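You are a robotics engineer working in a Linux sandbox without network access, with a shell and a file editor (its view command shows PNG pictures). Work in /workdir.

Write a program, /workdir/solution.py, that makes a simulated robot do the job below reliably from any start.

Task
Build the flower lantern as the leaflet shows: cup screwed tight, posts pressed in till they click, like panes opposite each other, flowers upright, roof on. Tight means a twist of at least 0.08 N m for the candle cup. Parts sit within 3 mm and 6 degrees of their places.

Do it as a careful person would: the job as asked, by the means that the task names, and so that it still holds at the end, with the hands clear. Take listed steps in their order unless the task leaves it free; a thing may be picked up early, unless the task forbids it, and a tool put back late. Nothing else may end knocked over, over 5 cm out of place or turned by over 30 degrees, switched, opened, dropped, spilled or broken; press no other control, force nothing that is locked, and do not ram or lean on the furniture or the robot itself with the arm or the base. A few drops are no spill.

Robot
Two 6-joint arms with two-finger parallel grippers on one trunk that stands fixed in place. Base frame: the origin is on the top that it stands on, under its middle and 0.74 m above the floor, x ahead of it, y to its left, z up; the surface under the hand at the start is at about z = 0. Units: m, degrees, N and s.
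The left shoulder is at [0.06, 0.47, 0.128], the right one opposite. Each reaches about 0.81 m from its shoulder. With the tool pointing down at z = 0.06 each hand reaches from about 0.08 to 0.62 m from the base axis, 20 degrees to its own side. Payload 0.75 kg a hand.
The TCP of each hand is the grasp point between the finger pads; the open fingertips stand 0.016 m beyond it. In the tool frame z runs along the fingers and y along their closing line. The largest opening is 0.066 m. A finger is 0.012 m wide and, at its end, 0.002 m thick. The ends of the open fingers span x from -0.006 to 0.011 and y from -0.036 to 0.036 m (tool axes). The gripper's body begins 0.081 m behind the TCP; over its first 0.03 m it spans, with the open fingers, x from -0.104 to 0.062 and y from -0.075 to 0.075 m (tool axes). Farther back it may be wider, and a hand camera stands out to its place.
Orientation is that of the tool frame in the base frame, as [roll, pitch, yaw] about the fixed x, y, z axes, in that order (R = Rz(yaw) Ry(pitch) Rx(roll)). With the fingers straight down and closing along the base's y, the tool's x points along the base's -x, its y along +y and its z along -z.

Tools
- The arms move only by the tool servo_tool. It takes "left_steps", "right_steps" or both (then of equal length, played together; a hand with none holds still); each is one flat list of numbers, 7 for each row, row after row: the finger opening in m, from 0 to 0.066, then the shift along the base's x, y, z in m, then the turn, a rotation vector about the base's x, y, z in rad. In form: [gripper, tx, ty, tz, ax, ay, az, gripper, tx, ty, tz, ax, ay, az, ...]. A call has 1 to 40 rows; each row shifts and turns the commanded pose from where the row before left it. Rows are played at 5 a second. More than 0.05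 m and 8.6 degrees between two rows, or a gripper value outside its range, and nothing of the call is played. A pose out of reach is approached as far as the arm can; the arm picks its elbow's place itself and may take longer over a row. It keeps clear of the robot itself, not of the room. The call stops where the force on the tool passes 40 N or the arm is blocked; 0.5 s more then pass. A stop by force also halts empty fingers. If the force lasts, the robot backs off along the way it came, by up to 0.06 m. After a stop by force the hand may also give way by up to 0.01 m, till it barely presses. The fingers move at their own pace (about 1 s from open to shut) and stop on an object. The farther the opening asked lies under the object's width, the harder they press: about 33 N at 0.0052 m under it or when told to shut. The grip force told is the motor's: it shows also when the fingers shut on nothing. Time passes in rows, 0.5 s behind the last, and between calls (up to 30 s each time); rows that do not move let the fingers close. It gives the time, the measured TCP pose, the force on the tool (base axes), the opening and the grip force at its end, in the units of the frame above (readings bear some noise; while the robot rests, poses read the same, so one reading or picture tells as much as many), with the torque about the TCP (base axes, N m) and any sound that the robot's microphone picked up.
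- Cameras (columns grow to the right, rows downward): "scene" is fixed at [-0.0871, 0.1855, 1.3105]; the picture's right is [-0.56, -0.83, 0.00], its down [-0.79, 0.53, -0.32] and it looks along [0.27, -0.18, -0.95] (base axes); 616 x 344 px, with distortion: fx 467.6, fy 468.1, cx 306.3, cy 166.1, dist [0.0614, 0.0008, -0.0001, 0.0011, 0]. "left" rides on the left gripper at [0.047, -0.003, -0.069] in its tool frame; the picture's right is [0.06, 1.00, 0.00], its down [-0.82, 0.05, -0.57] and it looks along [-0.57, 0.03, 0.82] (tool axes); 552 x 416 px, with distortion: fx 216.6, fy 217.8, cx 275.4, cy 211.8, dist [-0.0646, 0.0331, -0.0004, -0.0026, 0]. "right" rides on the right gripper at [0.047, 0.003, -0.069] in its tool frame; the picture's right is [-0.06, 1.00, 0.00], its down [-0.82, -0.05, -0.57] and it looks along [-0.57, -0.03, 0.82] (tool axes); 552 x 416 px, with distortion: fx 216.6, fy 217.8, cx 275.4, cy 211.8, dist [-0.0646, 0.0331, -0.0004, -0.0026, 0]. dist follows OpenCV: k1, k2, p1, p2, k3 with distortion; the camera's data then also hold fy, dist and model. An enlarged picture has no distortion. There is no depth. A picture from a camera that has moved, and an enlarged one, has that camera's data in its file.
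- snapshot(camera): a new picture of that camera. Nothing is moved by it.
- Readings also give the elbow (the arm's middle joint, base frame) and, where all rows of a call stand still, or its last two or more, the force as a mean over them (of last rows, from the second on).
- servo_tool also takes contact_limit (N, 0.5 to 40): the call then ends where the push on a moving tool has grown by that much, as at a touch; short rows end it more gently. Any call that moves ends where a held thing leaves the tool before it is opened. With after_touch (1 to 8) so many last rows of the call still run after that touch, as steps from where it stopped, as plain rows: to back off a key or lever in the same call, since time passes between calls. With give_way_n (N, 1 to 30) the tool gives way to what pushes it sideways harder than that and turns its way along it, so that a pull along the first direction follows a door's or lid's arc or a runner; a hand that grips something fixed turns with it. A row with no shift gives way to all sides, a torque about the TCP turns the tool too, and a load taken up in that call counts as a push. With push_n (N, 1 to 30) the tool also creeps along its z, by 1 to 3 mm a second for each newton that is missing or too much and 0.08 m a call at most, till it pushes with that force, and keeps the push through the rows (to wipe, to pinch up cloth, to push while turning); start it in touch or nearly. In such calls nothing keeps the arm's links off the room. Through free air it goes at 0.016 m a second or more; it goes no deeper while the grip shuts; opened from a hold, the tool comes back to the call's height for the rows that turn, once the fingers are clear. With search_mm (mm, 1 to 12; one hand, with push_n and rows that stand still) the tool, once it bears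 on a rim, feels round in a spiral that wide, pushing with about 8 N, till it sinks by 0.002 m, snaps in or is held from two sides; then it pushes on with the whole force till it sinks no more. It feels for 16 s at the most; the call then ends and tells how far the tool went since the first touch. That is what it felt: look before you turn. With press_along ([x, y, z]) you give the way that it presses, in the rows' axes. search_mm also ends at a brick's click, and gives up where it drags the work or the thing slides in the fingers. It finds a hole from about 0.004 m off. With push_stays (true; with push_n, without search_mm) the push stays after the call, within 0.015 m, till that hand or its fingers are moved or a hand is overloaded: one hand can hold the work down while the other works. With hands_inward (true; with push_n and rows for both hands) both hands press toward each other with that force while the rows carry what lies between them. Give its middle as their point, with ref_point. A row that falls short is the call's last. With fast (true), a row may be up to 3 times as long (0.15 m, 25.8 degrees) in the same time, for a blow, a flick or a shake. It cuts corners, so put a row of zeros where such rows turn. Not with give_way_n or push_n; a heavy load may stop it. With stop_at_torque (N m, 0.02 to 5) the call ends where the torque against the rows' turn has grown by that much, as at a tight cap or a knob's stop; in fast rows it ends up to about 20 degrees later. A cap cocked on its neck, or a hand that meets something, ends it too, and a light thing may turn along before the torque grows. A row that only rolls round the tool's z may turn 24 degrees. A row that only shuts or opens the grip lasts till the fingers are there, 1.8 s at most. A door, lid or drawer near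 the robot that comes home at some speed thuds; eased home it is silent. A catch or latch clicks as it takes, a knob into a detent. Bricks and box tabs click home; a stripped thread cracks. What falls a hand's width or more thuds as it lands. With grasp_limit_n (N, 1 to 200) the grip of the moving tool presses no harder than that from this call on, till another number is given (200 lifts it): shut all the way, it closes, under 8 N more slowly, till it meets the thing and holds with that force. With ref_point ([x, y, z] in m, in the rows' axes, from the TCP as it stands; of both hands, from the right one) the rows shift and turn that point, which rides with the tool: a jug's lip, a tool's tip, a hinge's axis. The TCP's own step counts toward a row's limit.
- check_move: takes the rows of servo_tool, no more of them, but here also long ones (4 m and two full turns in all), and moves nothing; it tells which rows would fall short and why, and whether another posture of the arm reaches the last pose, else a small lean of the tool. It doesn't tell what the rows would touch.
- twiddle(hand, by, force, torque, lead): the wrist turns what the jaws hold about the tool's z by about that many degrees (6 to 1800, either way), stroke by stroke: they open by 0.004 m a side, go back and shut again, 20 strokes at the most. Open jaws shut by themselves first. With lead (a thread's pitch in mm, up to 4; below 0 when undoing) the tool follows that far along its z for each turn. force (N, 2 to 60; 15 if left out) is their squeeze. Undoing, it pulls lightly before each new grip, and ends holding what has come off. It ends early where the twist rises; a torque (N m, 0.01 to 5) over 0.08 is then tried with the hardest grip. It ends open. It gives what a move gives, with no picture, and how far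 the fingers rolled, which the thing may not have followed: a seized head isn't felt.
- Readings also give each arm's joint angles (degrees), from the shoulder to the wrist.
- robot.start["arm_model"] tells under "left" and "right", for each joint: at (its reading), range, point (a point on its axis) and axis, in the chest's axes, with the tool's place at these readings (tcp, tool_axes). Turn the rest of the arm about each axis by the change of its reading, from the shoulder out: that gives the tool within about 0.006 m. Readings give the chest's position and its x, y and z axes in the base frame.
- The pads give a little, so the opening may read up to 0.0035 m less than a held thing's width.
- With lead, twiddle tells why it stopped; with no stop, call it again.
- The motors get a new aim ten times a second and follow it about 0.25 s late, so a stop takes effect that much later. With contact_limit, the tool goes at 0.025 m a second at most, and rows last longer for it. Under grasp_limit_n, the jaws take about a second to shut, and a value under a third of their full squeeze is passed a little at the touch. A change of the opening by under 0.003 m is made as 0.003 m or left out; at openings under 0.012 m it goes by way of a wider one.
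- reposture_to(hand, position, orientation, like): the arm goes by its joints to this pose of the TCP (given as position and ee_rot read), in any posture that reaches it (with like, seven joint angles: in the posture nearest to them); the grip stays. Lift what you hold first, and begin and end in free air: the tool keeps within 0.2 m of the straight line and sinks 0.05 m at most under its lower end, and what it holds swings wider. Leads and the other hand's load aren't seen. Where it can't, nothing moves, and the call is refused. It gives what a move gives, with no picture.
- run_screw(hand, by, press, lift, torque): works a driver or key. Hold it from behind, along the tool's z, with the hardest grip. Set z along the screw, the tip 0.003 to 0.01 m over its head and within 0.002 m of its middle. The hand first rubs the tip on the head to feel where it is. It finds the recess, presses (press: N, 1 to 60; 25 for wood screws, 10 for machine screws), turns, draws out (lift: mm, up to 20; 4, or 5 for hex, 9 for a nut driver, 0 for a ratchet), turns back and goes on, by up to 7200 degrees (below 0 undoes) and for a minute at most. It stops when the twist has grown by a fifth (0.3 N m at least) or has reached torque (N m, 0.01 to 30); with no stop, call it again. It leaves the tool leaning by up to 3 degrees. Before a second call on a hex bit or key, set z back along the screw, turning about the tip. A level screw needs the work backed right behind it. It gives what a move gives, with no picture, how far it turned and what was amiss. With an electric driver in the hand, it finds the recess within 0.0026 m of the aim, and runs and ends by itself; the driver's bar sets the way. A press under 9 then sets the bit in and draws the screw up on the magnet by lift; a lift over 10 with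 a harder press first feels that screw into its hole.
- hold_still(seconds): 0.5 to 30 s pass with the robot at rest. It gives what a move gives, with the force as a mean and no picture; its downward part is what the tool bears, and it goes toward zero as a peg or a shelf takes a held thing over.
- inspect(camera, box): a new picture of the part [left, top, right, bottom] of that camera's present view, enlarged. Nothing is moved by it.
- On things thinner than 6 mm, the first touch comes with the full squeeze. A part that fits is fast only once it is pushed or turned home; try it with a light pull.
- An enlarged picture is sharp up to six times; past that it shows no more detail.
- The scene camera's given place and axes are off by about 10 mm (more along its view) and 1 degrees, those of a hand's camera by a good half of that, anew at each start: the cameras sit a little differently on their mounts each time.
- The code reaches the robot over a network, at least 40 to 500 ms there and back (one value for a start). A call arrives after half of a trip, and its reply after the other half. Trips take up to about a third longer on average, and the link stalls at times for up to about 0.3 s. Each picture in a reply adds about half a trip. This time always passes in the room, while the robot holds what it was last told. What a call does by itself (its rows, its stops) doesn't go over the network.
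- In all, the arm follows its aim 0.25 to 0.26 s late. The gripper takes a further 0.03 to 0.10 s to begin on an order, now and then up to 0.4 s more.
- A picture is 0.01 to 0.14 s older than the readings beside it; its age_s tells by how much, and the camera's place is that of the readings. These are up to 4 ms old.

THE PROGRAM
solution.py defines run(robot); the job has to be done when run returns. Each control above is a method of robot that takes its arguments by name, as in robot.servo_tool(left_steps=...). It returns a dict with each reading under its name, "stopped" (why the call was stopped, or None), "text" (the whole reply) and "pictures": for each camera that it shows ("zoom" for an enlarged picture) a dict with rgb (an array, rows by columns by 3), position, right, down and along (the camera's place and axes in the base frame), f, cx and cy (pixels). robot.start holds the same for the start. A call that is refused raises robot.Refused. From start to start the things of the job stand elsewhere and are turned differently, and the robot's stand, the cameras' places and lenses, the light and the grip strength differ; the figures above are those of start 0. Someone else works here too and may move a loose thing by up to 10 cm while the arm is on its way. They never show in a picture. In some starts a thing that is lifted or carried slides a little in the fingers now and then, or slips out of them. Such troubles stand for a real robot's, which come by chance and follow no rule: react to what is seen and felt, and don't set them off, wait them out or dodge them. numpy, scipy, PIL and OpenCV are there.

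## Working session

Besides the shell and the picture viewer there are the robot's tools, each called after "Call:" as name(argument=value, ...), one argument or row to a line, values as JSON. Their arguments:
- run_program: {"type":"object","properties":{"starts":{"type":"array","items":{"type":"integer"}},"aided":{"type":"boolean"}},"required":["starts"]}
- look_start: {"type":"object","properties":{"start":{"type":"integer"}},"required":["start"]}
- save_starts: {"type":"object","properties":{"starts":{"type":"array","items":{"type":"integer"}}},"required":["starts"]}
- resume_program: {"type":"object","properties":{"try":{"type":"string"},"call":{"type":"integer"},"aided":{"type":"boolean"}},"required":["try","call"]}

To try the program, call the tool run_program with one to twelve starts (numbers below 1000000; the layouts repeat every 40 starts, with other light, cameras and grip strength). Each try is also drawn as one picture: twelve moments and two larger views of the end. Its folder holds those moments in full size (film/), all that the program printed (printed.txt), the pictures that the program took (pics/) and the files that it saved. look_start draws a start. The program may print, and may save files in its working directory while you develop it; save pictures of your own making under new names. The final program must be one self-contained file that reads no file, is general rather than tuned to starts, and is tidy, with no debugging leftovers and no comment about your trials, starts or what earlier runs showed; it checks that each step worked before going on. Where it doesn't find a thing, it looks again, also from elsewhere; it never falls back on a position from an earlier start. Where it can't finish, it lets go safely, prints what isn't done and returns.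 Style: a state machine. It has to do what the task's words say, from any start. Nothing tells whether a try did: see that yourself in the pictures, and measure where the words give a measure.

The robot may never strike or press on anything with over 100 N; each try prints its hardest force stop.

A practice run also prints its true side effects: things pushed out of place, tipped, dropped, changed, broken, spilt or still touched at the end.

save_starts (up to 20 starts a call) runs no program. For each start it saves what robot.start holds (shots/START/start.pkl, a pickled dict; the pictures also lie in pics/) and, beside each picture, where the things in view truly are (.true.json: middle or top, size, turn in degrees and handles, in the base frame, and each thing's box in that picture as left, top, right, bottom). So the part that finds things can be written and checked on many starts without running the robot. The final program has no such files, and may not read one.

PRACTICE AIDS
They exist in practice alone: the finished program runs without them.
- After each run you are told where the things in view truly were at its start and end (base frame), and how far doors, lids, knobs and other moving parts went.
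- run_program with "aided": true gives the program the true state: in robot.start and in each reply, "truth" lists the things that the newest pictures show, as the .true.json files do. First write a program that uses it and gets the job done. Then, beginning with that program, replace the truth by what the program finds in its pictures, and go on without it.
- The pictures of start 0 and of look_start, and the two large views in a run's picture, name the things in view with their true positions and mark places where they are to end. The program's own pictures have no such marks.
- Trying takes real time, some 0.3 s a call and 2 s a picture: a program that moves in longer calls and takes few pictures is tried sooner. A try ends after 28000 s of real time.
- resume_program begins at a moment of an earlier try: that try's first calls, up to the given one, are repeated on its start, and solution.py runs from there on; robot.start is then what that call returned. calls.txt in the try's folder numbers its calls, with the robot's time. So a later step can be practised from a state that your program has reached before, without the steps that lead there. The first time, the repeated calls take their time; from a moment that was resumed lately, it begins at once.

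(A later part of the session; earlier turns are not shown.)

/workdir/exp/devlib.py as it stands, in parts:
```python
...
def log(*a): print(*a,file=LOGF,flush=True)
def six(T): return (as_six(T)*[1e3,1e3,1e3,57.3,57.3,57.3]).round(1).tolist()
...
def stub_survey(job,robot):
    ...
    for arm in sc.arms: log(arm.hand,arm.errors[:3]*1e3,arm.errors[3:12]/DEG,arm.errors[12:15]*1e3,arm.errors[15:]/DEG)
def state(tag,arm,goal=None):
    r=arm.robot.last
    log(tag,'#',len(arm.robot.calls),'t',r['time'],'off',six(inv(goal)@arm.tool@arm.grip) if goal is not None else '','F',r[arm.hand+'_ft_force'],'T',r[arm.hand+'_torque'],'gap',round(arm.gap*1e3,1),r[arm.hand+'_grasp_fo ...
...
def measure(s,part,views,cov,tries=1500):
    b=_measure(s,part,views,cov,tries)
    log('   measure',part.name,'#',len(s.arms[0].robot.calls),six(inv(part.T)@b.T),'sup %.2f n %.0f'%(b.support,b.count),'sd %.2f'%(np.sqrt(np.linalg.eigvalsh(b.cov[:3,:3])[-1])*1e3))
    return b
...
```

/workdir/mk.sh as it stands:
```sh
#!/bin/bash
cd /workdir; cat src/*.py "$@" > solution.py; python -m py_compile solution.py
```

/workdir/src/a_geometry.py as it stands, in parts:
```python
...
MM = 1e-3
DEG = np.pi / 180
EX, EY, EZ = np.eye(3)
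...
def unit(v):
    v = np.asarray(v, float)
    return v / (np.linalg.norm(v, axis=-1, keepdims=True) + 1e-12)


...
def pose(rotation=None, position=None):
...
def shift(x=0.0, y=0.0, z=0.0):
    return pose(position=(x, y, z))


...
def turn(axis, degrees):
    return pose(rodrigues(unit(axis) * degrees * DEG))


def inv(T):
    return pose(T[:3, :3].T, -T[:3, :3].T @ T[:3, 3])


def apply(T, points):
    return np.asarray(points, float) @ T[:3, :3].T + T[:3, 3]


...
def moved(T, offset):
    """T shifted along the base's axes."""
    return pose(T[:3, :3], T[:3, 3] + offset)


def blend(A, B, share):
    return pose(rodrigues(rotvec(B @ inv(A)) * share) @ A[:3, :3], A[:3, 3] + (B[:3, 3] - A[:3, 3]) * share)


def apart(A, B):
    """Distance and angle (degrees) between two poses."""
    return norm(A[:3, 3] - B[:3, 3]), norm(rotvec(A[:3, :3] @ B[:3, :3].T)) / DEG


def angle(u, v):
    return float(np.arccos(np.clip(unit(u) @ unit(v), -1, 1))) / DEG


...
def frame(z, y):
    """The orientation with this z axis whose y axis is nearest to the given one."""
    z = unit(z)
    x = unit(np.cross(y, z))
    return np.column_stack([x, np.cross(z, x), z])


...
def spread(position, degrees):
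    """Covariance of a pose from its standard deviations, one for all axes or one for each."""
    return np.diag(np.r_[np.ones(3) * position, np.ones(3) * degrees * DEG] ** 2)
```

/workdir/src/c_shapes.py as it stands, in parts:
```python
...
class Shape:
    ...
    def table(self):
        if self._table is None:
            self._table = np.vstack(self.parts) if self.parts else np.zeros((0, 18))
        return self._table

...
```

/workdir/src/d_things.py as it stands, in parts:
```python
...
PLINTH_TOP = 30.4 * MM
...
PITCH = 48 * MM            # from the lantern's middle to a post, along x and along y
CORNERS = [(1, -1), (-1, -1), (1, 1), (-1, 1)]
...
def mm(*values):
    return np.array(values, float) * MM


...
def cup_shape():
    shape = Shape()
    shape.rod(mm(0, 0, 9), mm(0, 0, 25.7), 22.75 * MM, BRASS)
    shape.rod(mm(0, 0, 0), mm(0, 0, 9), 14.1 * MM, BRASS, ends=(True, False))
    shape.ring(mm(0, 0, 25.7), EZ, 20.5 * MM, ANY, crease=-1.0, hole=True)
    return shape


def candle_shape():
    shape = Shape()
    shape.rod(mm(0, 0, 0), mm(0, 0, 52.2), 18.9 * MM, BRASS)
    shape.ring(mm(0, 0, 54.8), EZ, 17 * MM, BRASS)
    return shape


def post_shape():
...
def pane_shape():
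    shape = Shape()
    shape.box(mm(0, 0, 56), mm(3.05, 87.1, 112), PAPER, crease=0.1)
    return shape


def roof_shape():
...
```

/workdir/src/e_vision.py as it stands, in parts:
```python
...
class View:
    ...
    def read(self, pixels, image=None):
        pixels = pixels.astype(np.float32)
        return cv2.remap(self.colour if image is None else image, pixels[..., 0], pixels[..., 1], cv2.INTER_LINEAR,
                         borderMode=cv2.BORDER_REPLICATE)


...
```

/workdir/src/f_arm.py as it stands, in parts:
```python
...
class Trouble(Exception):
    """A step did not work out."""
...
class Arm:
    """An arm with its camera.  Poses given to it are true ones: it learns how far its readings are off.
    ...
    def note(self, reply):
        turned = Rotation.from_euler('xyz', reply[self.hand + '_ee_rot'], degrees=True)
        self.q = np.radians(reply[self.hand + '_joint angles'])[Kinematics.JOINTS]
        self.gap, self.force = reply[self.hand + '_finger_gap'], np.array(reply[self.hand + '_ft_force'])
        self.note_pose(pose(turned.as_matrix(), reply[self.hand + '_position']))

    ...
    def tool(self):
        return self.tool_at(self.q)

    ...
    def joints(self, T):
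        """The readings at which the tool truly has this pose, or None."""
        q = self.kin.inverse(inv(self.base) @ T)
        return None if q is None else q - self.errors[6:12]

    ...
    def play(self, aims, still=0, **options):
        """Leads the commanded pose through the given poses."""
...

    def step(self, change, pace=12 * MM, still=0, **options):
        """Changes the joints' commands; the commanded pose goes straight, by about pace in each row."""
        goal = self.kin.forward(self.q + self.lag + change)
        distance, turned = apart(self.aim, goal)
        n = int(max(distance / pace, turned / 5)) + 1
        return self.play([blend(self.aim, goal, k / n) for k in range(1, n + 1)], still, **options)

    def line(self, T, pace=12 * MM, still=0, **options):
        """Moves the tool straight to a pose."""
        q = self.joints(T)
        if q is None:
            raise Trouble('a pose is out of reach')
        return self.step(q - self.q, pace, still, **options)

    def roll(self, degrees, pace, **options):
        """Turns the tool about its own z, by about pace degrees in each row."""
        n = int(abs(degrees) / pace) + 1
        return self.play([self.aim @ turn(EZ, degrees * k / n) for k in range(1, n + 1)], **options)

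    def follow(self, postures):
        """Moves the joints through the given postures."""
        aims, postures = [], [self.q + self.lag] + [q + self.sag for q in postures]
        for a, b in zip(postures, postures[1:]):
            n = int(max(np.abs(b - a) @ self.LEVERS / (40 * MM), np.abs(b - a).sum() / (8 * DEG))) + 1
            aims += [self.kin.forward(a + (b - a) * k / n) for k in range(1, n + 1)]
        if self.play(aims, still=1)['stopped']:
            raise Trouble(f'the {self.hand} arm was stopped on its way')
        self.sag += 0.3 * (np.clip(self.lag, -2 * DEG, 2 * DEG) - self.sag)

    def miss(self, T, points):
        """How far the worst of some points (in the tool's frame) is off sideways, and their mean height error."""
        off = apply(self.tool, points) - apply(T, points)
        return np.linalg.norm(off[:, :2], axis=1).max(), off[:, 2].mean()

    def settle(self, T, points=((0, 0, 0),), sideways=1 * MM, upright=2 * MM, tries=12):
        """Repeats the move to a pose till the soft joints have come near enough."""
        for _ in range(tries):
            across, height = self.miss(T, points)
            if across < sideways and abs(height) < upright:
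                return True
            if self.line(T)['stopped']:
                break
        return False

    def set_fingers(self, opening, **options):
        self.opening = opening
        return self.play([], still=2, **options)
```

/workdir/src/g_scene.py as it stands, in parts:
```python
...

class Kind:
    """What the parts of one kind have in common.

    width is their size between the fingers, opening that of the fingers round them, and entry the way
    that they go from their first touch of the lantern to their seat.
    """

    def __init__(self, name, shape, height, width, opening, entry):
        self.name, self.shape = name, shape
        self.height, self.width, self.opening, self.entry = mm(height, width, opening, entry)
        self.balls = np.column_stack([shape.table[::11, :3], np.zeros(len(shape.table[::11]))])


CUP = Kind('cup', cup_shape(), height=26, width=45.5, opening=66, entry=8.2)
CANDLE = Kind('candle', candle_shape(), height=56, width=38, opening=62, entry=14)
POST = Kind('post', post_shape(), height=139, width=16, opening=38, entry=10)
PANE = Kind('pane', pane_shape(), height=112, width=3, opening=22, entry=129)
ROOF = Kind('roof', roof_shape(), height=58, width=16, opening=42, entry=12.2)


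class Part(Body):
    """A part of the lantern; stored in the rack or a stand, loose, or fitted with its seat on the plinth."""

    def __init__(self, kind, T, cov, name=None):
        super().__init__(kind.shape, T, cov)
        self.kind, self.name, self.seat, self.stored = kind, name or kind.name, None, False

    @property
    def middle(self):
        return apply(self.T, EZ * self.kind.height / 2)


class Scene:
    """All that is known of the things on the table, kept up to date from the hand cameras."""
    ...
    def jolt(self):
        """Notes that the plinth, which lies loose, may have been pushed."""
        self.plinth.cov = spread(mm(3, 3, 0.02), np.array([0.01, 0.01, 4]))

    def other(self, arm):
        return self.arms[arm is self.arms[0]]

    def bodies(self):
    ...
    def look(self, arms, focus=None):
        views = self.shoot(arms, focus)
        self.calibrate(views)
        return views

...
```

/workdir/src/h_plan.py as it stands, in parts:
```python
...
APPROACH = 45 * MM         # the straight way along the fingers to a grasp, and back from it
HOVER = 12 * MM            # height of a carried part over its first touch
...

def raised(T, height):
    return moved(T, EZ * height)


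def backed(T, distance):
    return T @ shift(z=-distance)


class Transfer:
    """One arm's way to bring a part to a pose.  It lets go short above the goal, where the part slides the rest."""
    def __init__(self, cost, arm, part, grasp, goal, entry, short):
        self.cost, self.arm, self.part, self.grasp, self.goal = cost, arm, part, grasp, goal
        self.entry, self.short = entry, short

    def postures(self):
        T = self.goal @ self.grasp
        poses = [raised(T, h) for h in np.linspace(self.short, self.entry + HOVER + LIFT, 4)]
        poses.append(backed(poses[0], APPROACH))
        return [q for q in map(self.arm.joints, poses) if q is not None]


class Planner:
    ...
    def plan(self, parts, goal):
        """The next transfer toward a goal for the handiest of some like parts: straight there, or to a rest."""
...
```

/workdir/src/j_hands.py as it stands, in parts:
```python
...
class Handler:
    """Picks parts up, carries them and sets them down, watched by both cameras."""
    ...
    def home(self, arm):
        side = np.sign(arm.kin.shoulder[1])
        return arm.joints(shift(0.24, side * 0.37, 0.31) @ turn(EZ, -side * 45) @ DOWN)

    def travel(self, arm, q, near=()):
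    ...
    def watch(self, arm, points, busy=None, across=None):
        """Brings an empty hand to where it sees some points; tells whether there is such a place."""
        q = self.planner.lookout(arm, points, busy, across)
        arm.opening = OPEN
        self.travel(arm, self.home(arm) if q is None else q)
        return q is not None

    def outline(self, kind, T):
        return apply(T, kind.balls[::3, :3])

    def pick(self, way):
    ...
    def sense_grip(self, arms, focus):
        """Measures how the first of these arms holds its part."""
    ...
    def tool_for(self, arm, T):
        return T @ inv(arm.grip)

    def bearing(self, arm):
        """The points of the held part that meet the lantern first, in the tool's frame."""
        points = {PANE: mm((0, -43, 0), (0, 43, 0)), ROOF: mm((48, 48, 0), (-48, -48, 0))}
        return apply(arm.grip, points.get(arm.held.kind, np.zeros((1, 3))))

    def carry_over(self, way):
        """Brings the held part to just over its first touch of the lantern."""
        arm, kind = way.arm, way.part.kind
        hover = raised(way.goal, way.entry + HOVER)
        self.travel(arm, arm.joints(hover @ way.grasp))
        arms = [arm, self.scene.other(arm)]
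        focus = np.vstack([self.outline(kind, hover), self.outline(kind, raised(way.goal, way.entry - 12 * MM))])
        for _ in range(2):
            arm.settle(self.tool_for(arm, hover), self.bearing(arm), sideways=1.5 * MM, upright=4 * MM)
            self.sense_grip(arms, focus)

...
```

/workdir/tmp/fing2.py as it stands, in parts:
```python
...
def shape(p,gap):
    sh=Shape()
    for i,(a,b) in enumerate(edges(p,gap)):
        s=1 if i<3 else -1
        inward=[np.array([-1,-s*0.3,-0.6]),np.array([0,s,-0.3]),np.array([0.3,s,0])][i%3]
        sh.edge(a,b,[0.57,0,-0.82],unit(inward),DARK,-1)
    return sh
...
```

```bash
cd /workdir && python - <<'E'
s=open('src/f_arm.py').read()
s=s.replace("""        self.gap, self.force = reply[self.hand + '_finger_gap'], np.array(reply[self.hand + '_ft_force'])
""","""        self.gap, self.push = reply[self.hand + '_finger_gap'], reply[self.hand + '_ft_force'][2]
        self.twist = reply[self.hand + '_torque'][2]
        self.heard = str(reply.get('heard', ''))
""")
a=s.index("    def settle("); b=s.index("    def set_fingers")
s=s[:a]+'''    def settle(self, T, points=((0, 0, 0),), sideways=1 * MM, upright=2 * MM, tries=12):
        """Repeats the move to a pose till the soft joints have come near enough."""
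        for _ in range(tries):
            across, height = self.miss(T, points)
            if across < sideways and abs(height) < upright:
                return True
            self.line(raised(T, height) if abs(height) < upright else T)
        return False

    def relax(self):
        """Takes back the part of the command that only strains against something."""
        self.step(self.sag - self.lag)

'''+s[b:]
s=s.replace("""        n = int(max(distance / pace, turned / 5)) + 1
        return self.play([blend(self.aim, goal, k / n) for k in range(1, n + 1)], still, **options)
""","""        n = int(max(distance / pace, turned / 5)) + 1
        self.move([blend(self.aim, goal, k / n) for k in range(1, n + 1)], still)
""").replace("def step(self, change, pace=12 * MM, still=0, **options):","def step(self, change, pace=12 * MM, still=0):")
s=s.replace("def line(self, T, pace=12 * MM, still=0, **options):","def line(self, T, pace=12 * MM, still=0):").replace("        return self.step(q - self.q, pace, still, **options)","        self.step(q - self.q, pace, still)")
s=s.replace("""        if self.play(aims, still=1)['stopped']:
            raise Trouble(f'the {self.hand} arm was stopped on its way')
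""","""        self.move(aims, still=1)
""")
s=s.replace("""    def step(self, change""","""    def move(self, aims, still=0):
        stopped = self.play(aims, still)['stopped']
        if stopped:
            raise Trouble(stopped)

    def step(self, change""")
s=s.replace("""    def set_fingers(self, opening, **options):
        self.opening = opening
        return self.play([], still=2, **options)""","""    def set_fingers(self, opening):
        self.opening = opening
        self.play([], still=2)""")
open('src/f_arm.py','w').write(s)

s=open('src/h_plan.py').read()
s=s.replace('''def raised(T, height):
    return moved(T, EZ * height)


def backed(T, distance):
    return T @ shift(z=-distance)


''','')
open('src/h_plan.py','w').write(s)
s=open('src/a_geometry.py').read()
s=s.replace('''def blend(A''','''def raised(T, height):
    return moved(T, EZ * height)


def backed(T, distance):
    return T @ shift(z=-distance)


def blend(A''')
open('src/a_geometry.py','w').write(s)

s=open('src/g_scene.py').read()
a=s.index("class Kind:"); b=s.index("class Part(")
s=s[:a]+'''class Kind:
    """What the parts of one kind have in common.

    width is their size between the fingers and opening that of the fingers round them.  At the height entry
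    over its seat a part can first touch the lantern, and below the height guided it is surely on its way in.
    """

    def __init__(self, name, shape, height, width, opening, entry, guided):
        self.name, self.shape = name, shape
        self.height, self.width, self.opening, self.entry, self.guided = mm(height, width, opening, entry, guided)
        self.balls = np.column_stack([shape.table[::11, :3], np.zeros(len(shape.table[::11]))])


CUP = Kind('cup', cup_shape(), height=26, width=45.5, opening=66, entry=8.2, guided=5.5)
CANDLE = Kind('candle', candle_shape(), height=56, width=38, opening=62, entry=15, guided=9)
POST = Kind('post', post_shape(), height=139, width=16, opening=38, entry=11.5, guided=8)
PANE = Kind('pane', pane_shape(), height=112, width=3, opening=22, entry=128, guided=108)
ROOF = Kind('roof', roof_shape(), height=58, width=16, opening=42, entry=12.2, guided=7)


'''+s[b:]
open('src/g_scene.py','w').write(s)

s=open('src/j_hands.py').read()
a=s.index("    def carry_over(")
s=s[:a]+'''    def height(self, arm, goal):
        """How far the held part's foot is above that of its goal."""
        return (arm.tool @ arm.grip)[2, 3] - goal[2, 3]

    def goal_now(self, way):
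        """The goal of a transfer; one on the plinth goes with the plinth."""
        return way.goal if way.seat is None else self.scene.plinth.T @ way.seat

    def sense(self, way):
        """Looks with both cameras at the held part and at its goal."""
        arm, kind = way.arm, way.part.kind
        entry = raised(self.goal_now(way), max(way.entry - 12 * MM, 0))
        focus = np.vstack([self.outline(kind, arm.tool @ arm.grip), self.outline(kind, entry)])
        self.sense_grip([arm, self.scene.other(arm)], focus)

    def hover(self, way, height, sideways, upright):
        arm = way.arm
        T = self.tool_for(arm, raised(self.goal_now(way), height))
        return arm.settle(T, self.bearing(arm), sideways, upright)

    def carry_over(self, way):
        """Brings the held part to just over its first touch, and measures how it lies in the hand."""
        arm, height = way.arm, way.entry + HOVER
        self.travel(arm, arm.joints(raised(self.goal_now(way), height) @ way.grasp))
        for _ in range(3):
            self.hover(way, height, 2 * MM, 4 * MM)
            before = arm.grip
            self.sense(way)
            distance, turned = apart(before, arm.grip)
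            if distance < 3 * MM and turned < 3:
                break

    def sink(self, way, floor, pace=3 * MM, light=7.0, firm=15.0):
        """Lowers the held part to a height, in steps that keep it in line.  Tells whether it got there."""
        arm, goal, heights = way.arm, self.goal_now(way), []
        for _ in range(60):
            heights.append(self.height(arm, goal))
            stalled = len(heights) > 2 and heights[-3] - heights[-1] < 1 * MM
            if heights[-1] <= floor or arm.push > (light if stalled else firm):
                break
            drop = min(pace, max(heights[-1] - floor, 3 * MM))
            arm.line(self.tool_for(arm, raised(goal, heights[-1] - drop)))
        return heights[-1] <= floor

    def enter(self, way):
        """Starts the held part into its place; where it bears on the rim, lifts it, looks and tries again."""
        arm, kind = way.arm, way.part.kind
        for _ in range(6):
            self.hover(way, kind.entry + 5 * MM, 0.7 * MM, 3 * MM)
            if self.sink(way, kind.guided):
                return
            arm.relax()
            arm.line(self.tool_for(arm, raised(self.goal_now(way), kind.entry + 8 * MM)))
            self.scene.jolt()
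            self.sense(way)
        raise Trouble(f'the {way.part.name} does not go into its place')

    def press(self, way):
        """Presses a post till it clicks.  Tells whether the click was heard."""
        arm, goal = way.arm, self.goal_now(way)
        for _ in range(24):
            if 'snap' in arm.heard or arm.push > 31 or self.height(arm, goal) < -12 * MM:
                break
            arm.line(self.tool_for(arm, raised(goal, self.height(arm, goal) - 3 * MM)))
        return 'snap' in arm.heard

    def screw_stroke(self, way):
        """Takes the cup anew and turns it clockwise as far as the wrist goes.  Tells whether it met resistance."""
        arm, cup = way.arm, way.part
        self.let_go(arm)
        arm.roll(-160 - arm.q[5] / DEG * arm.kin.sense, pace=8, still=1)
        self.scene.jolt()
        views = self.scene.look([arm, self.scene.other(arm)], self.outline(CUP, cup.T))
        seen = self.scene.measure(cup, views, spread(2 * MM, 2))
        cup.T = seen.T
        height = np.clip(apply(inv(self.scene.plinth.T), seen.T[:3, 3])[2], PLINTH_TOP, PLINTH_TOP + 4 * MM)
        middle = apply(self.scene.plinth.T, EZ * (height + 24 * MM))
        arm.settle(pose(frame(-EZ, arm.tool[:3, 1]), middle), sideways=0.7 * MM, upright=2.5 * MM)
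        arm.set_fingers(0.0)
        arm.held, arm.grip = cup, inv(arm.tool) @ cup.T
        for _ in range(8):
            if arm.push > 5:
                break
            arm.line(raised(arm.tool, -3 * MM))
        for _ in range(4):
            if arm.roll(79, pace=2, stop_at_torque=0.1)['stopped'] or arm.twist > 0.25:
                return True
        return False

    def tighten(self, arm):
        """Turns the cup on by degrees till the wrist feels a twist well over the one asked.  Gives that twist."""
        most = arm.twist
        for _ in range(8):
            if most > 0.3:
                break
            arm.roll(1, pace=2)
            most = max(most, arm.twist)
        return most

    def let_go(self, arm):
        part = arm.held
        arm.relax()
        part.T = arm.tool @ arm.grip
        arm.set_fingers(part.kind.opening)
        arm.held = None

    def release(self, arm):
        self.let_go(arm)
        arm.line(backed(arm.tool, APPROACH + 5 * MM), pace=8 * MM)
'''
open('src/j_hands.py','w').write(s)
s=open('src/h_plan.py').read()
s=s.replace("        self.entry, self.short = entry, short\n","        self.entry, self.short, self.seat = entry, short, None\n")
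open('src/h_plan.py','w').write(s)

s=open('exp/devlib.py').read()
s=s.replace("def state(tag","""_line=Arm.line
def line(s,T,pace=12*MM,still=0):
    _line(s,T,pace,still)
    if TRACE[0] is not None and s.held:
        o=inv(TRACE[1].goal_now(TRACE[0]))@s.tool@s.grip; TRACE[2].append('%.1f,%.1f,%.1f|%.0f'%(*(o[:3,3]*1e3),s.push))
Arm.line=line
TRACE=[None,None,[]]
def traced(name):
    f=getattr(Handler,name)
    def g(s,way,*a,**k):
        TRACE[:]=[way,s,[]]
        try: r=f(s,way,*a,**k); return r
        finally: log('  ',name,'#',len(way.arm.robot.calls),' '.join(TRACE[2][-3 if name=='hover' else 0:]),'(%d)'%len(TRACE[2])); TRACE[0]=None
    setattr(Handler,name,g)
for n in('sink','press','hover'): traced(n)
def state(tag""")
open('exp/devlib.py','w').write(s)
E
cat > exp/e16.py <<'E'
STEPS=[('cup',shift(z=PLINTH_TOP)),('candle',shift(z=PLINTH_TOP+11*MM))]+[('post',shift(x*PITCH,y*PITCH,19.2*MM)) for x,y in CORNERS]+[('lavender',shift(x*PITCH,0,PLINTH_TOP)) for x in(1,-1)]+[('heather',shift(0,y*PITCH,PLINTH_TOP)@turn(EZ,90)) for y in(1,-1)]+[('roof',shift(z=146*MM))]
def go(robot):
    job=Handler(Scene(robot)); sc,pl=job.scene,job.planner
    stub_survey(job,robot)
    for name,seat in STEPS:
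      for leg in range(3):
        way,direct=pl.plan([p for p in sc.parts if p.name==name and p.seat is None],sc.plinth.T@seat)
        if direct: way.seat=inv(sc.plinth.T)@way.goal
        arm,part,kind=way.arm,way.part,way.part.kind; other=sc.other(arm)
        log('==',name,arm.hand,direct,'cost',round(way.cost,1),'tilt',round(angle(way.grasp[:3,2],-EZ)),'short',way.short,'#',len(robot.calls))
        job.travel(other,job.home(other))
        job.pick(way); state('picked',arm)
        job.watch(other,job.outline(kind,raised(way.goal,way.entry+HOVER)),way.postures()+[arm.q],across=unit((way.goal@way.grasp)[:3,0]*(1,1,0)))
        job.carry_over(way)
        if not direct:
            job.sink(way,-5*MM); job.release(arm); part.cov=spread(2*MM,2); continue
        job.enter(way)
        if kind is CUP:
            job.sink(way,2*MM)
            for k in range(7):
                r=job.screw_stroke(way); state('stroke',arm); log('cup z',(inv(sc.plinth.T)@part.T)[:3,3]*1e3)
                if r: log('twist',job.tighten(arm)); break
        elif kind is POST: log('click',job.press(way))
        else: job.sink(way,way.short if way.short else -3*MM,pace=8*MM if kind is PANE else 3*MM)
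        state('end',arm,job.goal_now(way))
        job.release(arm); sc.jolt(); part.seat=way.seat
        v=sc.look([arm,other],job.outline(kind,job.goal_now(way))); sc.bodies()
        b=sc.measure(part,v,spread(2*MM,2)); log('RESULT',name,six(inv(job.goal_now(way))@b.T))
        break
    for arm in sc.arms: job.travel(arm,job.home(arm))
E
./mk.sh exp/devlib.py exp/e16.py
```

```text
(no output)
```

Call:
run_program(
  starts=[3],
  aided=true,
)

```text
start 3: the program crashed; ended at 1106 s after 879 calls; force stops 0; side effects: ln pane1 is still touched; picture: runs/016_start3/film.png
truly, at the start (base frame, m): lantern plinth middle [0.313, 0.0, 0.025], turned -90.0 degrees; beeswax candle middle [0.02, 0.201, 0.032], turned 42.0 degrees; lavender pane middle [0.373, -0.155, 0.067], turned -90.0 degrees; heather pane middle [0.373, -0.28, 0.067], turned -90.0 degrees; heather pane middle [0.253, -0.155, 0.067], turned -90.0 degrees; lavender pane middle [0.253, -0.28, 0.067], turned -90.0 degrees; lantern roof middle [0.368, 0.18, 0.04], turned -90.0 degrees; candle cup middle [0.226, 0.151, 0.024], turned -144.0 degrees; grooved post middle [0.228, 0.305, 0.081], turned -90.0 degrees; grooved post middle [0.288, 0.305, 0.081], turned -90.0 degrees; grooved post middle [0.348, 0.305, 0.081], turned -90.0 degrees; grooved post middle [0.408, 0.305, 0.081], turned -90.0 degrees; flower lantern work board middle [0.313, 0.0, 0.014], turned -90.0 degrees; pink fluted bead middle [0.383, 0.45, 0.023], turned -90.0 degrees; flower lantern leaflet middle [0.566, 0.017, 0.133], turned -90.0 degrees; purple square bead middle [0.253, 0.45, 0.024], turned -42.0 degrees
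truly, at the end (base frame, m): lantern plinth middle [0.313, 0.002, 0.025], turned -91.0 degrees; beeswax candle middle [0.313, 0.001, 0.075], turned 74.0 degrees; lavender pane middle [0.361, 0.001, 0.087], turned -92.0 degrees; heather pane middle [0.309, -0.043, 0.223], turned -1.0 degrees; heather pane middle [0.314, 0.05, 0.087], turned -1.0 degrees; lavender pane middle [0.265, 0.002, 0.087], turned -91.0 degrees; lantern roof middle [0.368, 0.18, 0.04], turned -90.0 degrees; candle cup middle [0.313, 0.002, 0.044], turned -166.0 degrees; grooved post middle [0.362, 0.049, 0.089], turned -92.0 degrees; grooved post middle [0.264, -0.045, 0.089], turned -92.0 degrees; grooved post middle [0.36, -0.047, 0.089], turned -91.0 degrees; grooved post middle [0.266, 0.051, 0.089], turned -92.0 degrees; flower lantern work board middle [0.313, 0.0, 0.014], turned -90.0 degrees; flower lantern leaflet middle [0.566, 0.017, 0.133], turned -90.0 degrees
Traceback (most recent call last):
  File "solution.py", line 1600, in run
    try: go(robot)
         ~~^^^^^^^
  File "solution.py", line 1618, in go
    job.enter(way)
    ~~~~~~~~~^^^^^
  File "solution.py", line 1465, in enter
    raise Trouble(f'the {way.part.name} does not go into its place')
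<run_path>.Trouble: the heather does not go into its place
```

```bash
cd /workdir && sed -n '/^== cup/,$p' runs/016_start3/log.txt | grep -v "calib" | cut -c1-330 | sed 's/, /,/g' | head -150
```

```text
== cup left True cost 0.8 tilt 0 short 0 # 26
   measure cup # 30 [-0.1,-0.3,-0.3,0.0,0.4,-0.0] sup 0.66 n 461 sd 0.07
picked # 34 t 67.0 off  F [0.5,-0.7,-4.9] T [-0.14,-0.11,0.0] gap 44.8 32.1
   hover # 36  (0)
   measure cup # 40 [0.2,-0.4,0.3,0.6,-1.4,-0.0] sup 0.76 n 602 sd 0.04
   hover # 43 0.5,-1.1,12.4|-3 0.4,-1.6,12.1|-0 0.5,-0.4,12.0|-0 (3)
   sink # 46 0.9,0.3,10.6|2 0.5,0.1,6.4|4 0.0,-0.2,5.4|0 (3)
   sink # 49 -0.1,-0.4,3.6|4 -0.0,-0.4,3.6|7 0.0,-0.4,3.5|8 (3)
   measure cup # 56 [-0.4,0.9,0.0,0.5,-0.8,-0.0] sup 0.68 n 732 sd 0.03
stroke # 66 t 145.8 off  F [1.8,-2.2,-0.7] T [-0.27,0.19,0.04] gap 44.8 31.7
cup z [ 0.16 -0.03 33.93]
   measure cup # 74 [0.1,0.3,1.0,0.1,0.5,0.0] sup 0.65 n 738 sd 0.04
stroke # 86 t 202.5 off  F [-0.6,-2.4,2.6] T [0.23,-0.29,0.01] gap 44.8 31.4
cup z [ 0.11 -0.11 33.14]
   measure cup # 94 [0.4,-0.2,0.3,-0.5,0.5,-0.0] sup 0.67 n 745 sd 0.04
stroke # 106 t 260.7 off  F [-1.5,2.4,0.0] T [-0.26,0.13,0.04] gap 44.5 31.0
cup z [ 0.21 -0.04 32.24]
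   measure cup # 114 [0.4,0.4,-0.1,0.0,-0.1,0.0] sup 0.66 n 720 sd 0.04
   # 125 servo_tool STOP stopped in row 37 (left hand): the torque grew by the amount asked; the commanded pose is now the measured one []
stroke # 125 t 302.3 off  F [3.1,-5.9,4.9] T [0.32,0.06,0.03] gap 44.6 31.6
cup z [ 0.12 -0.08 31.36]
twist 0.46
end # 128 t 304.7 off [0.9,-0.5,0.5,-1.2,0.0,-13.8] F [0.7,-2.3,1.3] T [0.27,-0.14,0.46] gap 44.6 32.0
   measure cup # 135 [0.0,0.2,0.4,0.3,0.1,0.0] sup 0.70 n 769 sd 0.04
RESULT cup [0.0,0.2,0.4,0.3,0.1,0.0]
== candle left True cost 0.1 tilt 0 short 0 # 135
   measure candle # 140 [-0.2,-0.4,-0.3,0.1,0.3,-0.0] sup 0.78 n 380 sd 0.07
picked # 144 t 333.6 off  F [0.9,-0.6,-6.2] T [-0.19,0.09,0.04] gap 36.7 32.1
   hover # 149 -2.1,2.2,27.8|-1 -0.3,-0.0,25.8|1 (2)
   measure candle # 153 [-0.3,-0.6,0.2,-0.3,-0.3,-0.0] sup 0.75 n 596 sd 0.04
   hover # 157 0.6,-1.6,14.1|-1 0.1,-1.8,17.6|-3 -0.0,-0.6,18.6|-3 (4)
   sink # 167 -1.4,1.4,18.3|0 0.4,0.5,15.5|-1 0.5,0.6,15.6|-0 0.7,0.1,17.4|-2 0.1,1.0,17.5|0 -0.1,1.1,17.4|1 0.3,-0.4,14.2|-2 -1.2,0.2,13.8|1 -0.7,-0.1,10.0|2 0.3,-0.7,5.7|2 (10)
   sink # 172 -0.2,-0.2,5.2|2 -1.0,0.3,3.3|3 -0.7,0.2,1.6|6 -0.9,0.4,1.5|5 -0.9,0.5,1.5|14 (5)
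end # 172 t 367.5 off [-0.9,0.5,1.5,0.2,0.3,0.3] F [2.3,-4.9,14.1] T [0.28,0.24,0.09] gap 36.7 31.5
   measure candle # 179 [-0.4,-0.0,1.7,-0.5,-0.4,-0.0] sup 0.69 n 580 sd 0.08
RESULT candle [-0.4,-0.0,1.7,-0.5,-0.4,-0.0]
== post left True cost 0.5 tilt 20 short 0 # 179
   measure post # 184 [-0.1,0.1,0.3,0.0,0.0,-0.0] sup 0.88 n 80 sd 0.39
picked # 190 t 397.5 off  F [1.8,-0.3,-4.1] T [-0.09,-0.15,0.09] gap 15.2 32.0
   hover # 197 1.2,1.4,19.2|2 -1.4,1.4,19.3|-3 -1.0,-0.7,24.8|-4 (4)
   measure post # 201 [1.1,1.0,0.5,0.2,-0.8,0.6] sup 0.92 n 536 sd 0.10
   hover # 206 0.9,-1.9,22.3|3 -0.8,1.8,16.0|-4 0.1,0.1,15.6|0 (5)
   sink # 209 1.4,-1.5,15.6|3 1.5,-0.9,12.6|1 -0.5,1.4,4.0|3 (3)
   # 217 servo_tool  [('heard','snap')]
   press # 217 -0.7,1.2,2.8|2 0.7,-1.5,1.1|9 0.9,-1.3,0.7|9 0.1,0.3,1.1|2 0.2,0.1,1.1|9 0.3,-0.3,0.8|8 1.1,-1.9,0.6|8 0.5,-1.2,-0.4|15 (8)
click True
end # 217 t 431.1 off [0.5,-1.2,-0.4,-0.4,0.0,0.2] F [4.5,-5.9,15.3] T [0.27,-0.01,-0.04] gap 15.0 31.9
   measure post # 224 [0.1,-0.1,0.0,-0.0,0.0,0.1] sup 0.94 n 566 sd 0.34
RESULT post [0.1,-0.1,0.0,-0.0,0.0,0.1]
== post left True cost 0.2 tilt 10 short 0 # 224
   measure post # 229 [-0.0,-0.3,0.0,-0.1,0.0,-0.3] sup 0.96 n 300 sd 0.28
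picked # 236 t 463.9 off  F [0.5,0.4,-4.3] T [-0.12,-0.08,0.04] gap 15.0 32.0
   hover # 239  (0)
   measure post # 243 [0.0,0.0,0.1,0.3,0.3,0.5] sup 0.95 n 656 sd 0.13
   hover # 255 -0.5,-3.6,19.0|1 -1.5,1.7,19.0|-5 0.7,0.3,21.5|-4 (12)
   sink # 264 1.4,-0.5,22.4|-2 -0.2,-0.8,20.5|-3 -0.0,-1.4,20.5|2 1.4,0.0,20.3|-2 1.1,1.3,17.1|-2 1.6,-1.9,17.3|2 0.0,0.1,11.0|8 0.5,-0.5,11.0|10 0.5,-0.7,10.9|12 (9)
   measure post # 270 [0.1,-2.4,-0.1,-1.3,-0.1,-0.1] sup 0.96 n 654 sd 0.13
   hover # 272 2.8,0.7,16.5|-4 0.2,-0.6,16.5|-4 (2)
   sink # 274 0.4,-1.1,13.7|2 -0.2,-0.5,6.5|2 (2)
   # 282 servo_tool  [('heard','snap')]
   press # 282 -0.6,1.0,0.2|4 -0.1,0.5,0.1|8 0.3,-0.4,-0.0|8 0.6,-1.2,0.1|-0 0.4,-0.4,0.0|0 0.4,-0.5,-0.1|9 0.7,-1.6,-0.3|13 0.5,-1.4,-1.3|15 (8)
click True
end # 282 t 511.4 off [0.5,-1.4,-1.3,-0.6,-0.1,0.1] F [4.2,-7.5,14.9] T [0.36,-0.13,-0.01] gap 15.0 32.0
   measure post # 289 [-0.2,-0.4,-0.7,0.0,0.1,0.1] sup 0.96 n 717 sd 0.10
RESULT post [-0.2,-0.4,-0.7,0.0,0.1,0.1]
== post left True cost 0.0 tilt 0 short 0 # 289
   measure post # 293 [-0.0,0.1,0.2,-0.0,0.0,-0.0] sup 0.93 n 244 sd 0.20
picked # 300 t 540.8 off  F [-0.2,-0.8,-4.4] T [-0.17,-0.08,0.03] gap 15.0 31.9
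   hover # 302  (0)
   measure post # 306 [-0.1,-0.2,0.4,0.1,0.4,0.4] sup 0.94 n 601 sd 0.12
   hover # 314 -1.7,-0.3,15.0|-2 -1.6,-0.5,15.2|-4 -0.0,0.4,15.4|-1 (8)
   sink # 322 2.1,-1.3,12.9|2 1.5,-0.1,10.8|3 0.9,0.4,10.6|1 1.0,0.3,10.4|4 1.0,0.0,10.6|-2 0.1,0.3,10.4|-2 0.2,0.2,10.4|4 -0.0,-0.0,5.8|1 (8)
   # 330 servo_tool  [('heard','snap')]
   press # 330 -0.0,-0.5,3.3|3 0.5,-1.0,0.9|11 0.7,-1.4,0.8|9 0.6,-1.0,0.9|7 0.3,-0.9,0.8|8 0.3,-0.9,0.7|16 0.3,-0.9,0.6|17 0.9,-0.8,-0.5|21 (8)
click True
end # 330 t 576.2 off [0.9,-0.8,-0.5,-0.2,-0.3,-0.0] F [4.4,-5.5,20.9] T [0.32,0.18,-0.02] gap 15.0 31.7
   measure post # 337 [0.1,0.3,0.2,0.2,-0.0,-0.1] sup 0.94 n 623 sd 0.10
RESULT post [0.1,0.3,0.2,0.2,-0.0,-0.1]
== post left True cost 0.1 tilt 0 short 0 # 337
   measure post # 341 [0.2,0.1,0.3,0.0,-0.1,0.2] sup 0.96 n 255 sd 0.19
picked # 346 t 601.8 off  F [0.1,-0.2,-4.4] T [-0.07,-0.18,0.01] gap 15.2 31.9
   hover # 350 -0.3,0.5,22.1|-2 (1)
   measure post # 354 [3.4,-1.4,-0.1,-0.3,-1.4,0.8] sup 0.96 n 644 sd 0.13
   hover # 356 -2.0,0.3,18.7|-2 0.2,-0.7,23.5|-3 (2)
   measure post # 360 [-0.3,-0.0,-0.3,-0.1,0.1,0.0] sup 0.96 n 647 sd 0.13
   hover # 366 0.8,-1.3,13.6|1 0.8,-1.2,13.4|1 0.2,-0.6,13.6|-2 (6)
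   sink # 373 0.2,-0.5,13.2|2 0.0,0.3,10.5|2 0.3,0.0,9.7|2 0.3,-0.1,9.4|-1 0.3,-0.1,9.2|2 0.4,0.0,9.0|-0 0.6,1.0,4.8|0 (7)
   # 384 servo_tool  [('heard','snap')]
   press # 384 1.2,0.7,4.4|2 0.9,-0.1,1.2|3 1.5,-1.0,0.4|12 1.5,-1.4,0.4|13 1.3,-1.4,0.3|10 0.5,-1.4,0.3|13 0.6,-1.3,0.2|15 0.5,-1.4,0.1|19 0.2,-1.0,-0.0|21 0.3,-1.0,-0.1|23 0.7,-0.7,-1.8|28 (11)
click True
end # 384 t 641.1 off [0.7,-0.7,-1.8,0.0,-0.3,-0.3] F [1.9,-3.2,27.8] T [0.27,-0.01,-0.03] gap 15.4 31.8
   measure post # 391 [-0.1,0.1,-0.6,-0.0,-0.1,0.2] sup 0.95 n 728 sd 0.11
RESULT post [-0.1,0.1,-0.6,-0.0,-0.1,0.2]
== lavender right True cost 1.1 tilt 30 short 0.008 # 391
   measure lavender # 395 [0.4,-0.1,-0.0,-0.0,-0.2,0.0] sup 0.97 n 210 sd 0.57
picked # 400 t 668.1 off  F [2.2,0.2,-5.8] T [0.13,-0.36,-0.08] gap 2.3 31.5
   hover # 403 1.3,-0.3,139.1|2 (1)
   measure lavender # 407 [1.5,-0.5,-1.9,-0.1,-0.2,-0.1] sup 0.66 n 490 sd 0.10
   hover # 419 -1.5,2.1,137.9|1 0.5,-1.1,134.1|4 -0.3,-1.9,135.1|-8 (12)
   sink # 426 0.1,-1.6,131.9|-7 2.9,1.6,125.0|8 1.4,-0.3,122.2|4 -0.5,-0.6,117.7|4 0.8,0.2,114.5|4 0.8,0.3,113.9|8 1.1,0.7,113.9|9 (7)
   measure lavender # 432 [-0.1,-0.5,-0.0,-0.3,-0.0,-0.1] sup 0.62 n 486 sd 0.10
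   hover # 434 0.6,0.6,131.9|2 0.4,0.4,130.7|5 (2)
   sink # 443 1.5,0.3,119.2|4 1.2,-1.6,115.9|5 -0.1,0.0,114.0|4 0.1,0.3,114.0|6 -1.0,-1.4,113.9|-6 -0.2,-0.7,115.6|-6 0.3,0.9,114.0|-5 0.8,1.3,114.0|6 1.1,1.3,113.8|9 (9)
   measure lavender # 449 [-0.1,-0.8,0.1,-0.5,0.0,0.0] sup 0.66 n 490 sd 0.09
   hover # 459 0.2,0.8,138.7|2 -1.2,0.8,137.0|3 -0.1,-0.1,133.8|-2 (10)
   sink # 466 -0.2,-0.7,132.4|4 0.2,0.4,129.7|4 1.1,0.4,127.4|2 0.4,-1.1,120.9|4 0.3,-0.1,113.8|9 0.4,0.7,113.8|9 0.6,1.0,113.9|7 (7)
   measure lavender # 472 [0.1,-1.1,0.3,-0.6,-0.1,0.0] sup 0.62 n 491 sd 0.10
   hover # 484 0.5,-1.8,136.8|-6 0.2,-1.1,136.9|-6 1.0,0.3,134.9|3 (12)
   sink # 490 1.1,0.0,131.9|-2 -0.6,-0.5,126.6|4 -0.4,1.2,122.0|4 -0.3,0.5,113.9|6 -0.3,1.0,114.5|8 0.0,1.4,114.6|10 (6)
   measure lavender # 496 [0.1,-0.3,-0.0,-0.2,0.1,-0.0] sup 0.71 n 497 sd 0.09
   hover # 508 -0.6,-0.0,139.2|-3 -1.1,2.1,139.7|4 -1.4,1.2,135.6|3 (12)
   sink # 519 0.3,-1.0,131.4|4 0.5,-0.6,126.7|4 0.6,-0.8,122.7|4 2.4,0.5,113.9|8 2.3,0.6,113.6|7 1.2,0.2,113.4|2 0.7,-0.4,113.4|7 0.9,-0.2,113.4|6 0.4,-0.7,113.4|1 0.1,-0.5,113.4|3 0.2,-0.5,113.4|9 (11)
   measure lavender # 525 [0.2,1.0,-0.1,0.6,-0.2,-0.1] sup 0.64 n 492 sd 0.09
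   hover # 536 2.0,0.2,132.8|6 -1.0,-1.5,132.2|-4 -0.2,-0.5,136.0|-2 (11)
   sink # 547 1.8,1.5,136.1|5 0.5,1.0,134.9|2 -0.7,-0.7,131.0|4 -2.1,0.9,131.0|4 -0.9,-0.7,124.7|4 0.8,-0.7,114.2|4 1.9,-0.7,110.8|5 2.0,-0.6,108.9|5 1.9,-0.6,108.5|-0 1.8,-0.7,108.6|2 1.2,-1.2,106.9|1 (11)
   sink # 562 0.4,-1.2,99.7|5 0.6,-0.7,92.3|4 0.6,-0.3,83.4|5 1.1,-0.4,75.4|4 1.0,-0.4,65.8|4 1.1,-0.6,59.2|4 1.2,-0.6,51.6|3 1.4,-0.3,44.6|4 1.5,0.0,39.6|4 1.7,-0.0,35.8|5 1.5,0.1,31.4|5 1.4,0.5,24.3|6 1.0,-0.4,17.0|4 1.2,-0.7,10.5|6 0.7,-1.2,5.3|2 (15)
end # 562 t 797.4 off [0.7,-1.2,5.3,-0.2,0.2,-0.0] F [3.5,-2.5,2.2] T [0.19,-0.43,-0.19] gap 2.1 32.0
   measure lavender # 569 [0.3,-0.0,-0.1,0.2,-0.2,-0.3] sup 0.93 n 304 sd 2.00
RESULT lavender [0.3,-0.0,-0.1,0.2,-0.2,-0.3]
== lavender right True cost 0.4 tilt 10 short 0.008 # 569
   measure lavender # 573 [0.3,0.0,-0.1,0.1,-0.1,-0.0] sup 1.00 n 215 sd 0.59
picked # 579 t 824.1 off  F [0.4,0.1,-5.2] T [0.05,-0.21,0.03] gap 2.1 32.4
   hover # 583 0.3,1.0,139.4|-9 (1)
   measure lavender # 587 [1.7,-0.4,-2.1,-0.2,-0.5,-0.3] sup 0.88 n 513 sd 0.10
   hover # 591 -0.1,1.8,124.9|6 -1.9,-1.7,128.8|-4 -0.4,-0.5,134.6|2 (4)
   sink # 601 0.4,1.5,136.2|4 -0.5,-0.3,135.9|-1 -0.5,-0.4,135.9|1 -0.5,-2.0,135.7|-6 0.2,-0.6,135.6|-0 -0.3,0.4,130.4|-4 -0.1,1.0,124.8|5 0.7,0.6,114.3|7 0.9,0.6,114.0|6 0.5,0.0,114.4|8 (10)
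   measure lavender # 607 [-0.1,-0.3,-0.4,-0.1,0.1,0.0] sup 0.91 n 520 sd 0.09
   hover # 613 1.7,-2.3,133.9|3 0.9,-0.4,134.4|4 0.5,-0.3,134.6|4 (6)
   sink # 623 -1.4,-0.8,137.7|-5 -0.9,0.2,137.8|1 -1.2,0.8,137.8|3 -0.9,1.2,136.1|-0 -0.6,0.3,133.1|4 -0.6,0.3,126.5|5 0.8,0.1,118.5|5 1.0,0.4,113.4|7 0.8,0.1,113.1|8 0.8,0.3,112.8|8 (10)
   measure lavender # 629 [-0.4,0.0,0.0,0.1,0.1,-0.1] sup 0.92 n 513 sd 0.09
   hover # 633 1.6,0.2,124.3|1 -0.3,-0.6,127.5|-4 -0.4,-0.3,132.8|-5 (4)
   sink # 645 0.4,0.8,135.3|6 0.2,1.3,131.9|7 -0.5,-0.1,130.8|1 -1.1,-0.6,127.4|6 -0.9,-0.3,125.8|6 -0.2,-0.0,120.2|6 0.3,0.3,116.2|6 0.3,0.2,113.3|6 1.5,-1.8,111.9|6 1.2,-0.8,111.4|3 1.6,-0.2,108.3|6 0.9,-0.5,105.5|5 (12)
   sink # 660 0.6,-0.6,94.8|5 0.5,-0.5,86.7|1 0.9,-0.4,79.5|4 0.9,-0.5,70.2|4 1.0,-0.4,62.2|4 1.1,-0.1,54.3|4 1.1,-0.5,47.3|4 1.0,-0.3,41.2|4 1.3,0.0,37.2|2 1.2,0.3,31.9|-0 1.1,0.5,28.6|4 0.7,0.3,21.7|3 0.8,-0.2,13.5|4 0.8,-0.6,9.2|4 0.8,-0.3,6.3|4 (15)
end # 660 t 899.1 off [0.8,-0.3,6.3,-0.0,-0.0,-0.1] F [5.2,1.0,4.0] T [-0.11,0.03,-0.04] gap 2.1 31.0
   measure lavender # 667 [-0.0,-0.0,-0.1,0.1,-0.2,0.1] sup 0.96 n 307 sd 2.00
RESULT lavender [-0.0,-0.0,-0.1,0.1,-0.2,0.1]
== heather left True cost 1.7 tilt 30 short 0.008 # 667
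   measure heather # 672 [-0.1,0.4,-0.0,0.1,0.0,-0.0] sup 0.97 n 209 sd 0.56
picked # 682 t 932.0 off  F [-1.6,4.9,-4.3] T [-0.18,0.0,0.01] gap 2.1 31.9
   hover # 686 -1.3,-0.7,140.9|2 (1)
   measure heather # 690 [0.4,-0.5,0.1,-0.2,-0.2,-0.9] sup 0.82 n 425 sd 0.12
   hover # 693 0.4,-0.7,127.8|3 1.4,-0.0,127.9|-4 -0.3,-0.1,131.1|0 (3)
   sink # 702 -1.4,-0.3,130.8|2 -0.5,0.1,127.2|4 0.2,0.7,124.6|3 0.0,0.7,121.9|3 -0.2,0.7,121.1|2 -0.2,0.7,118.7|3 -0.4,0.7,112.7|3 0.0,0.4,109.6|3 0.1,0.1,107.4|1 (9)
   sink # 717 -0.0,0.4,102.8|3 -0.1,0.4,98.3|4 -0.0,0.2,94.3|2 -0.0,0.1,86.3|4 0.2,0.3,78.8|3 -0.4,0.1,73.0|3 -0.0,0.5,63.8|3 0.5,0.6,54.6|2 0.4,0.4,48.7|2 0.5,0.2,40.6|3 0.4,0.2,31.9|2 0.2,0.5,25.2|4 -0.4,0.5,17.7|3 -0.5,0.5,9.6|3 0.4,0.3,4.5|-0 (15)
end # 717 t 971.1 off [0.4,0.3,4.5,0.1,-0.4,0.2] F [-4.0,3.9,-0.3] T [-0.21,-0.08,-0.12] gap 2.1 32.0
   measure heather # 724 [0.5,-0.0,0.1,-0.0,-0.1,-0.2] sup 0.98 n 180 sd 2.00
RESULT heather [0.5,-0.0,0.1,-0.0,-0.1,-0.2]
== heather right True cost 0.5 tilt 20 short 0.0 # 724
   measure heather # 728 [-0.3,0.1,-0.1,0.0,0.1,-0.0] sup 1.00 n 212 sd 0.60
picked # 734 t 995.8 off  F [1.9,0.3,-6.3] T [0.15,-0.32,0.1] gap 2.1 32.0
```

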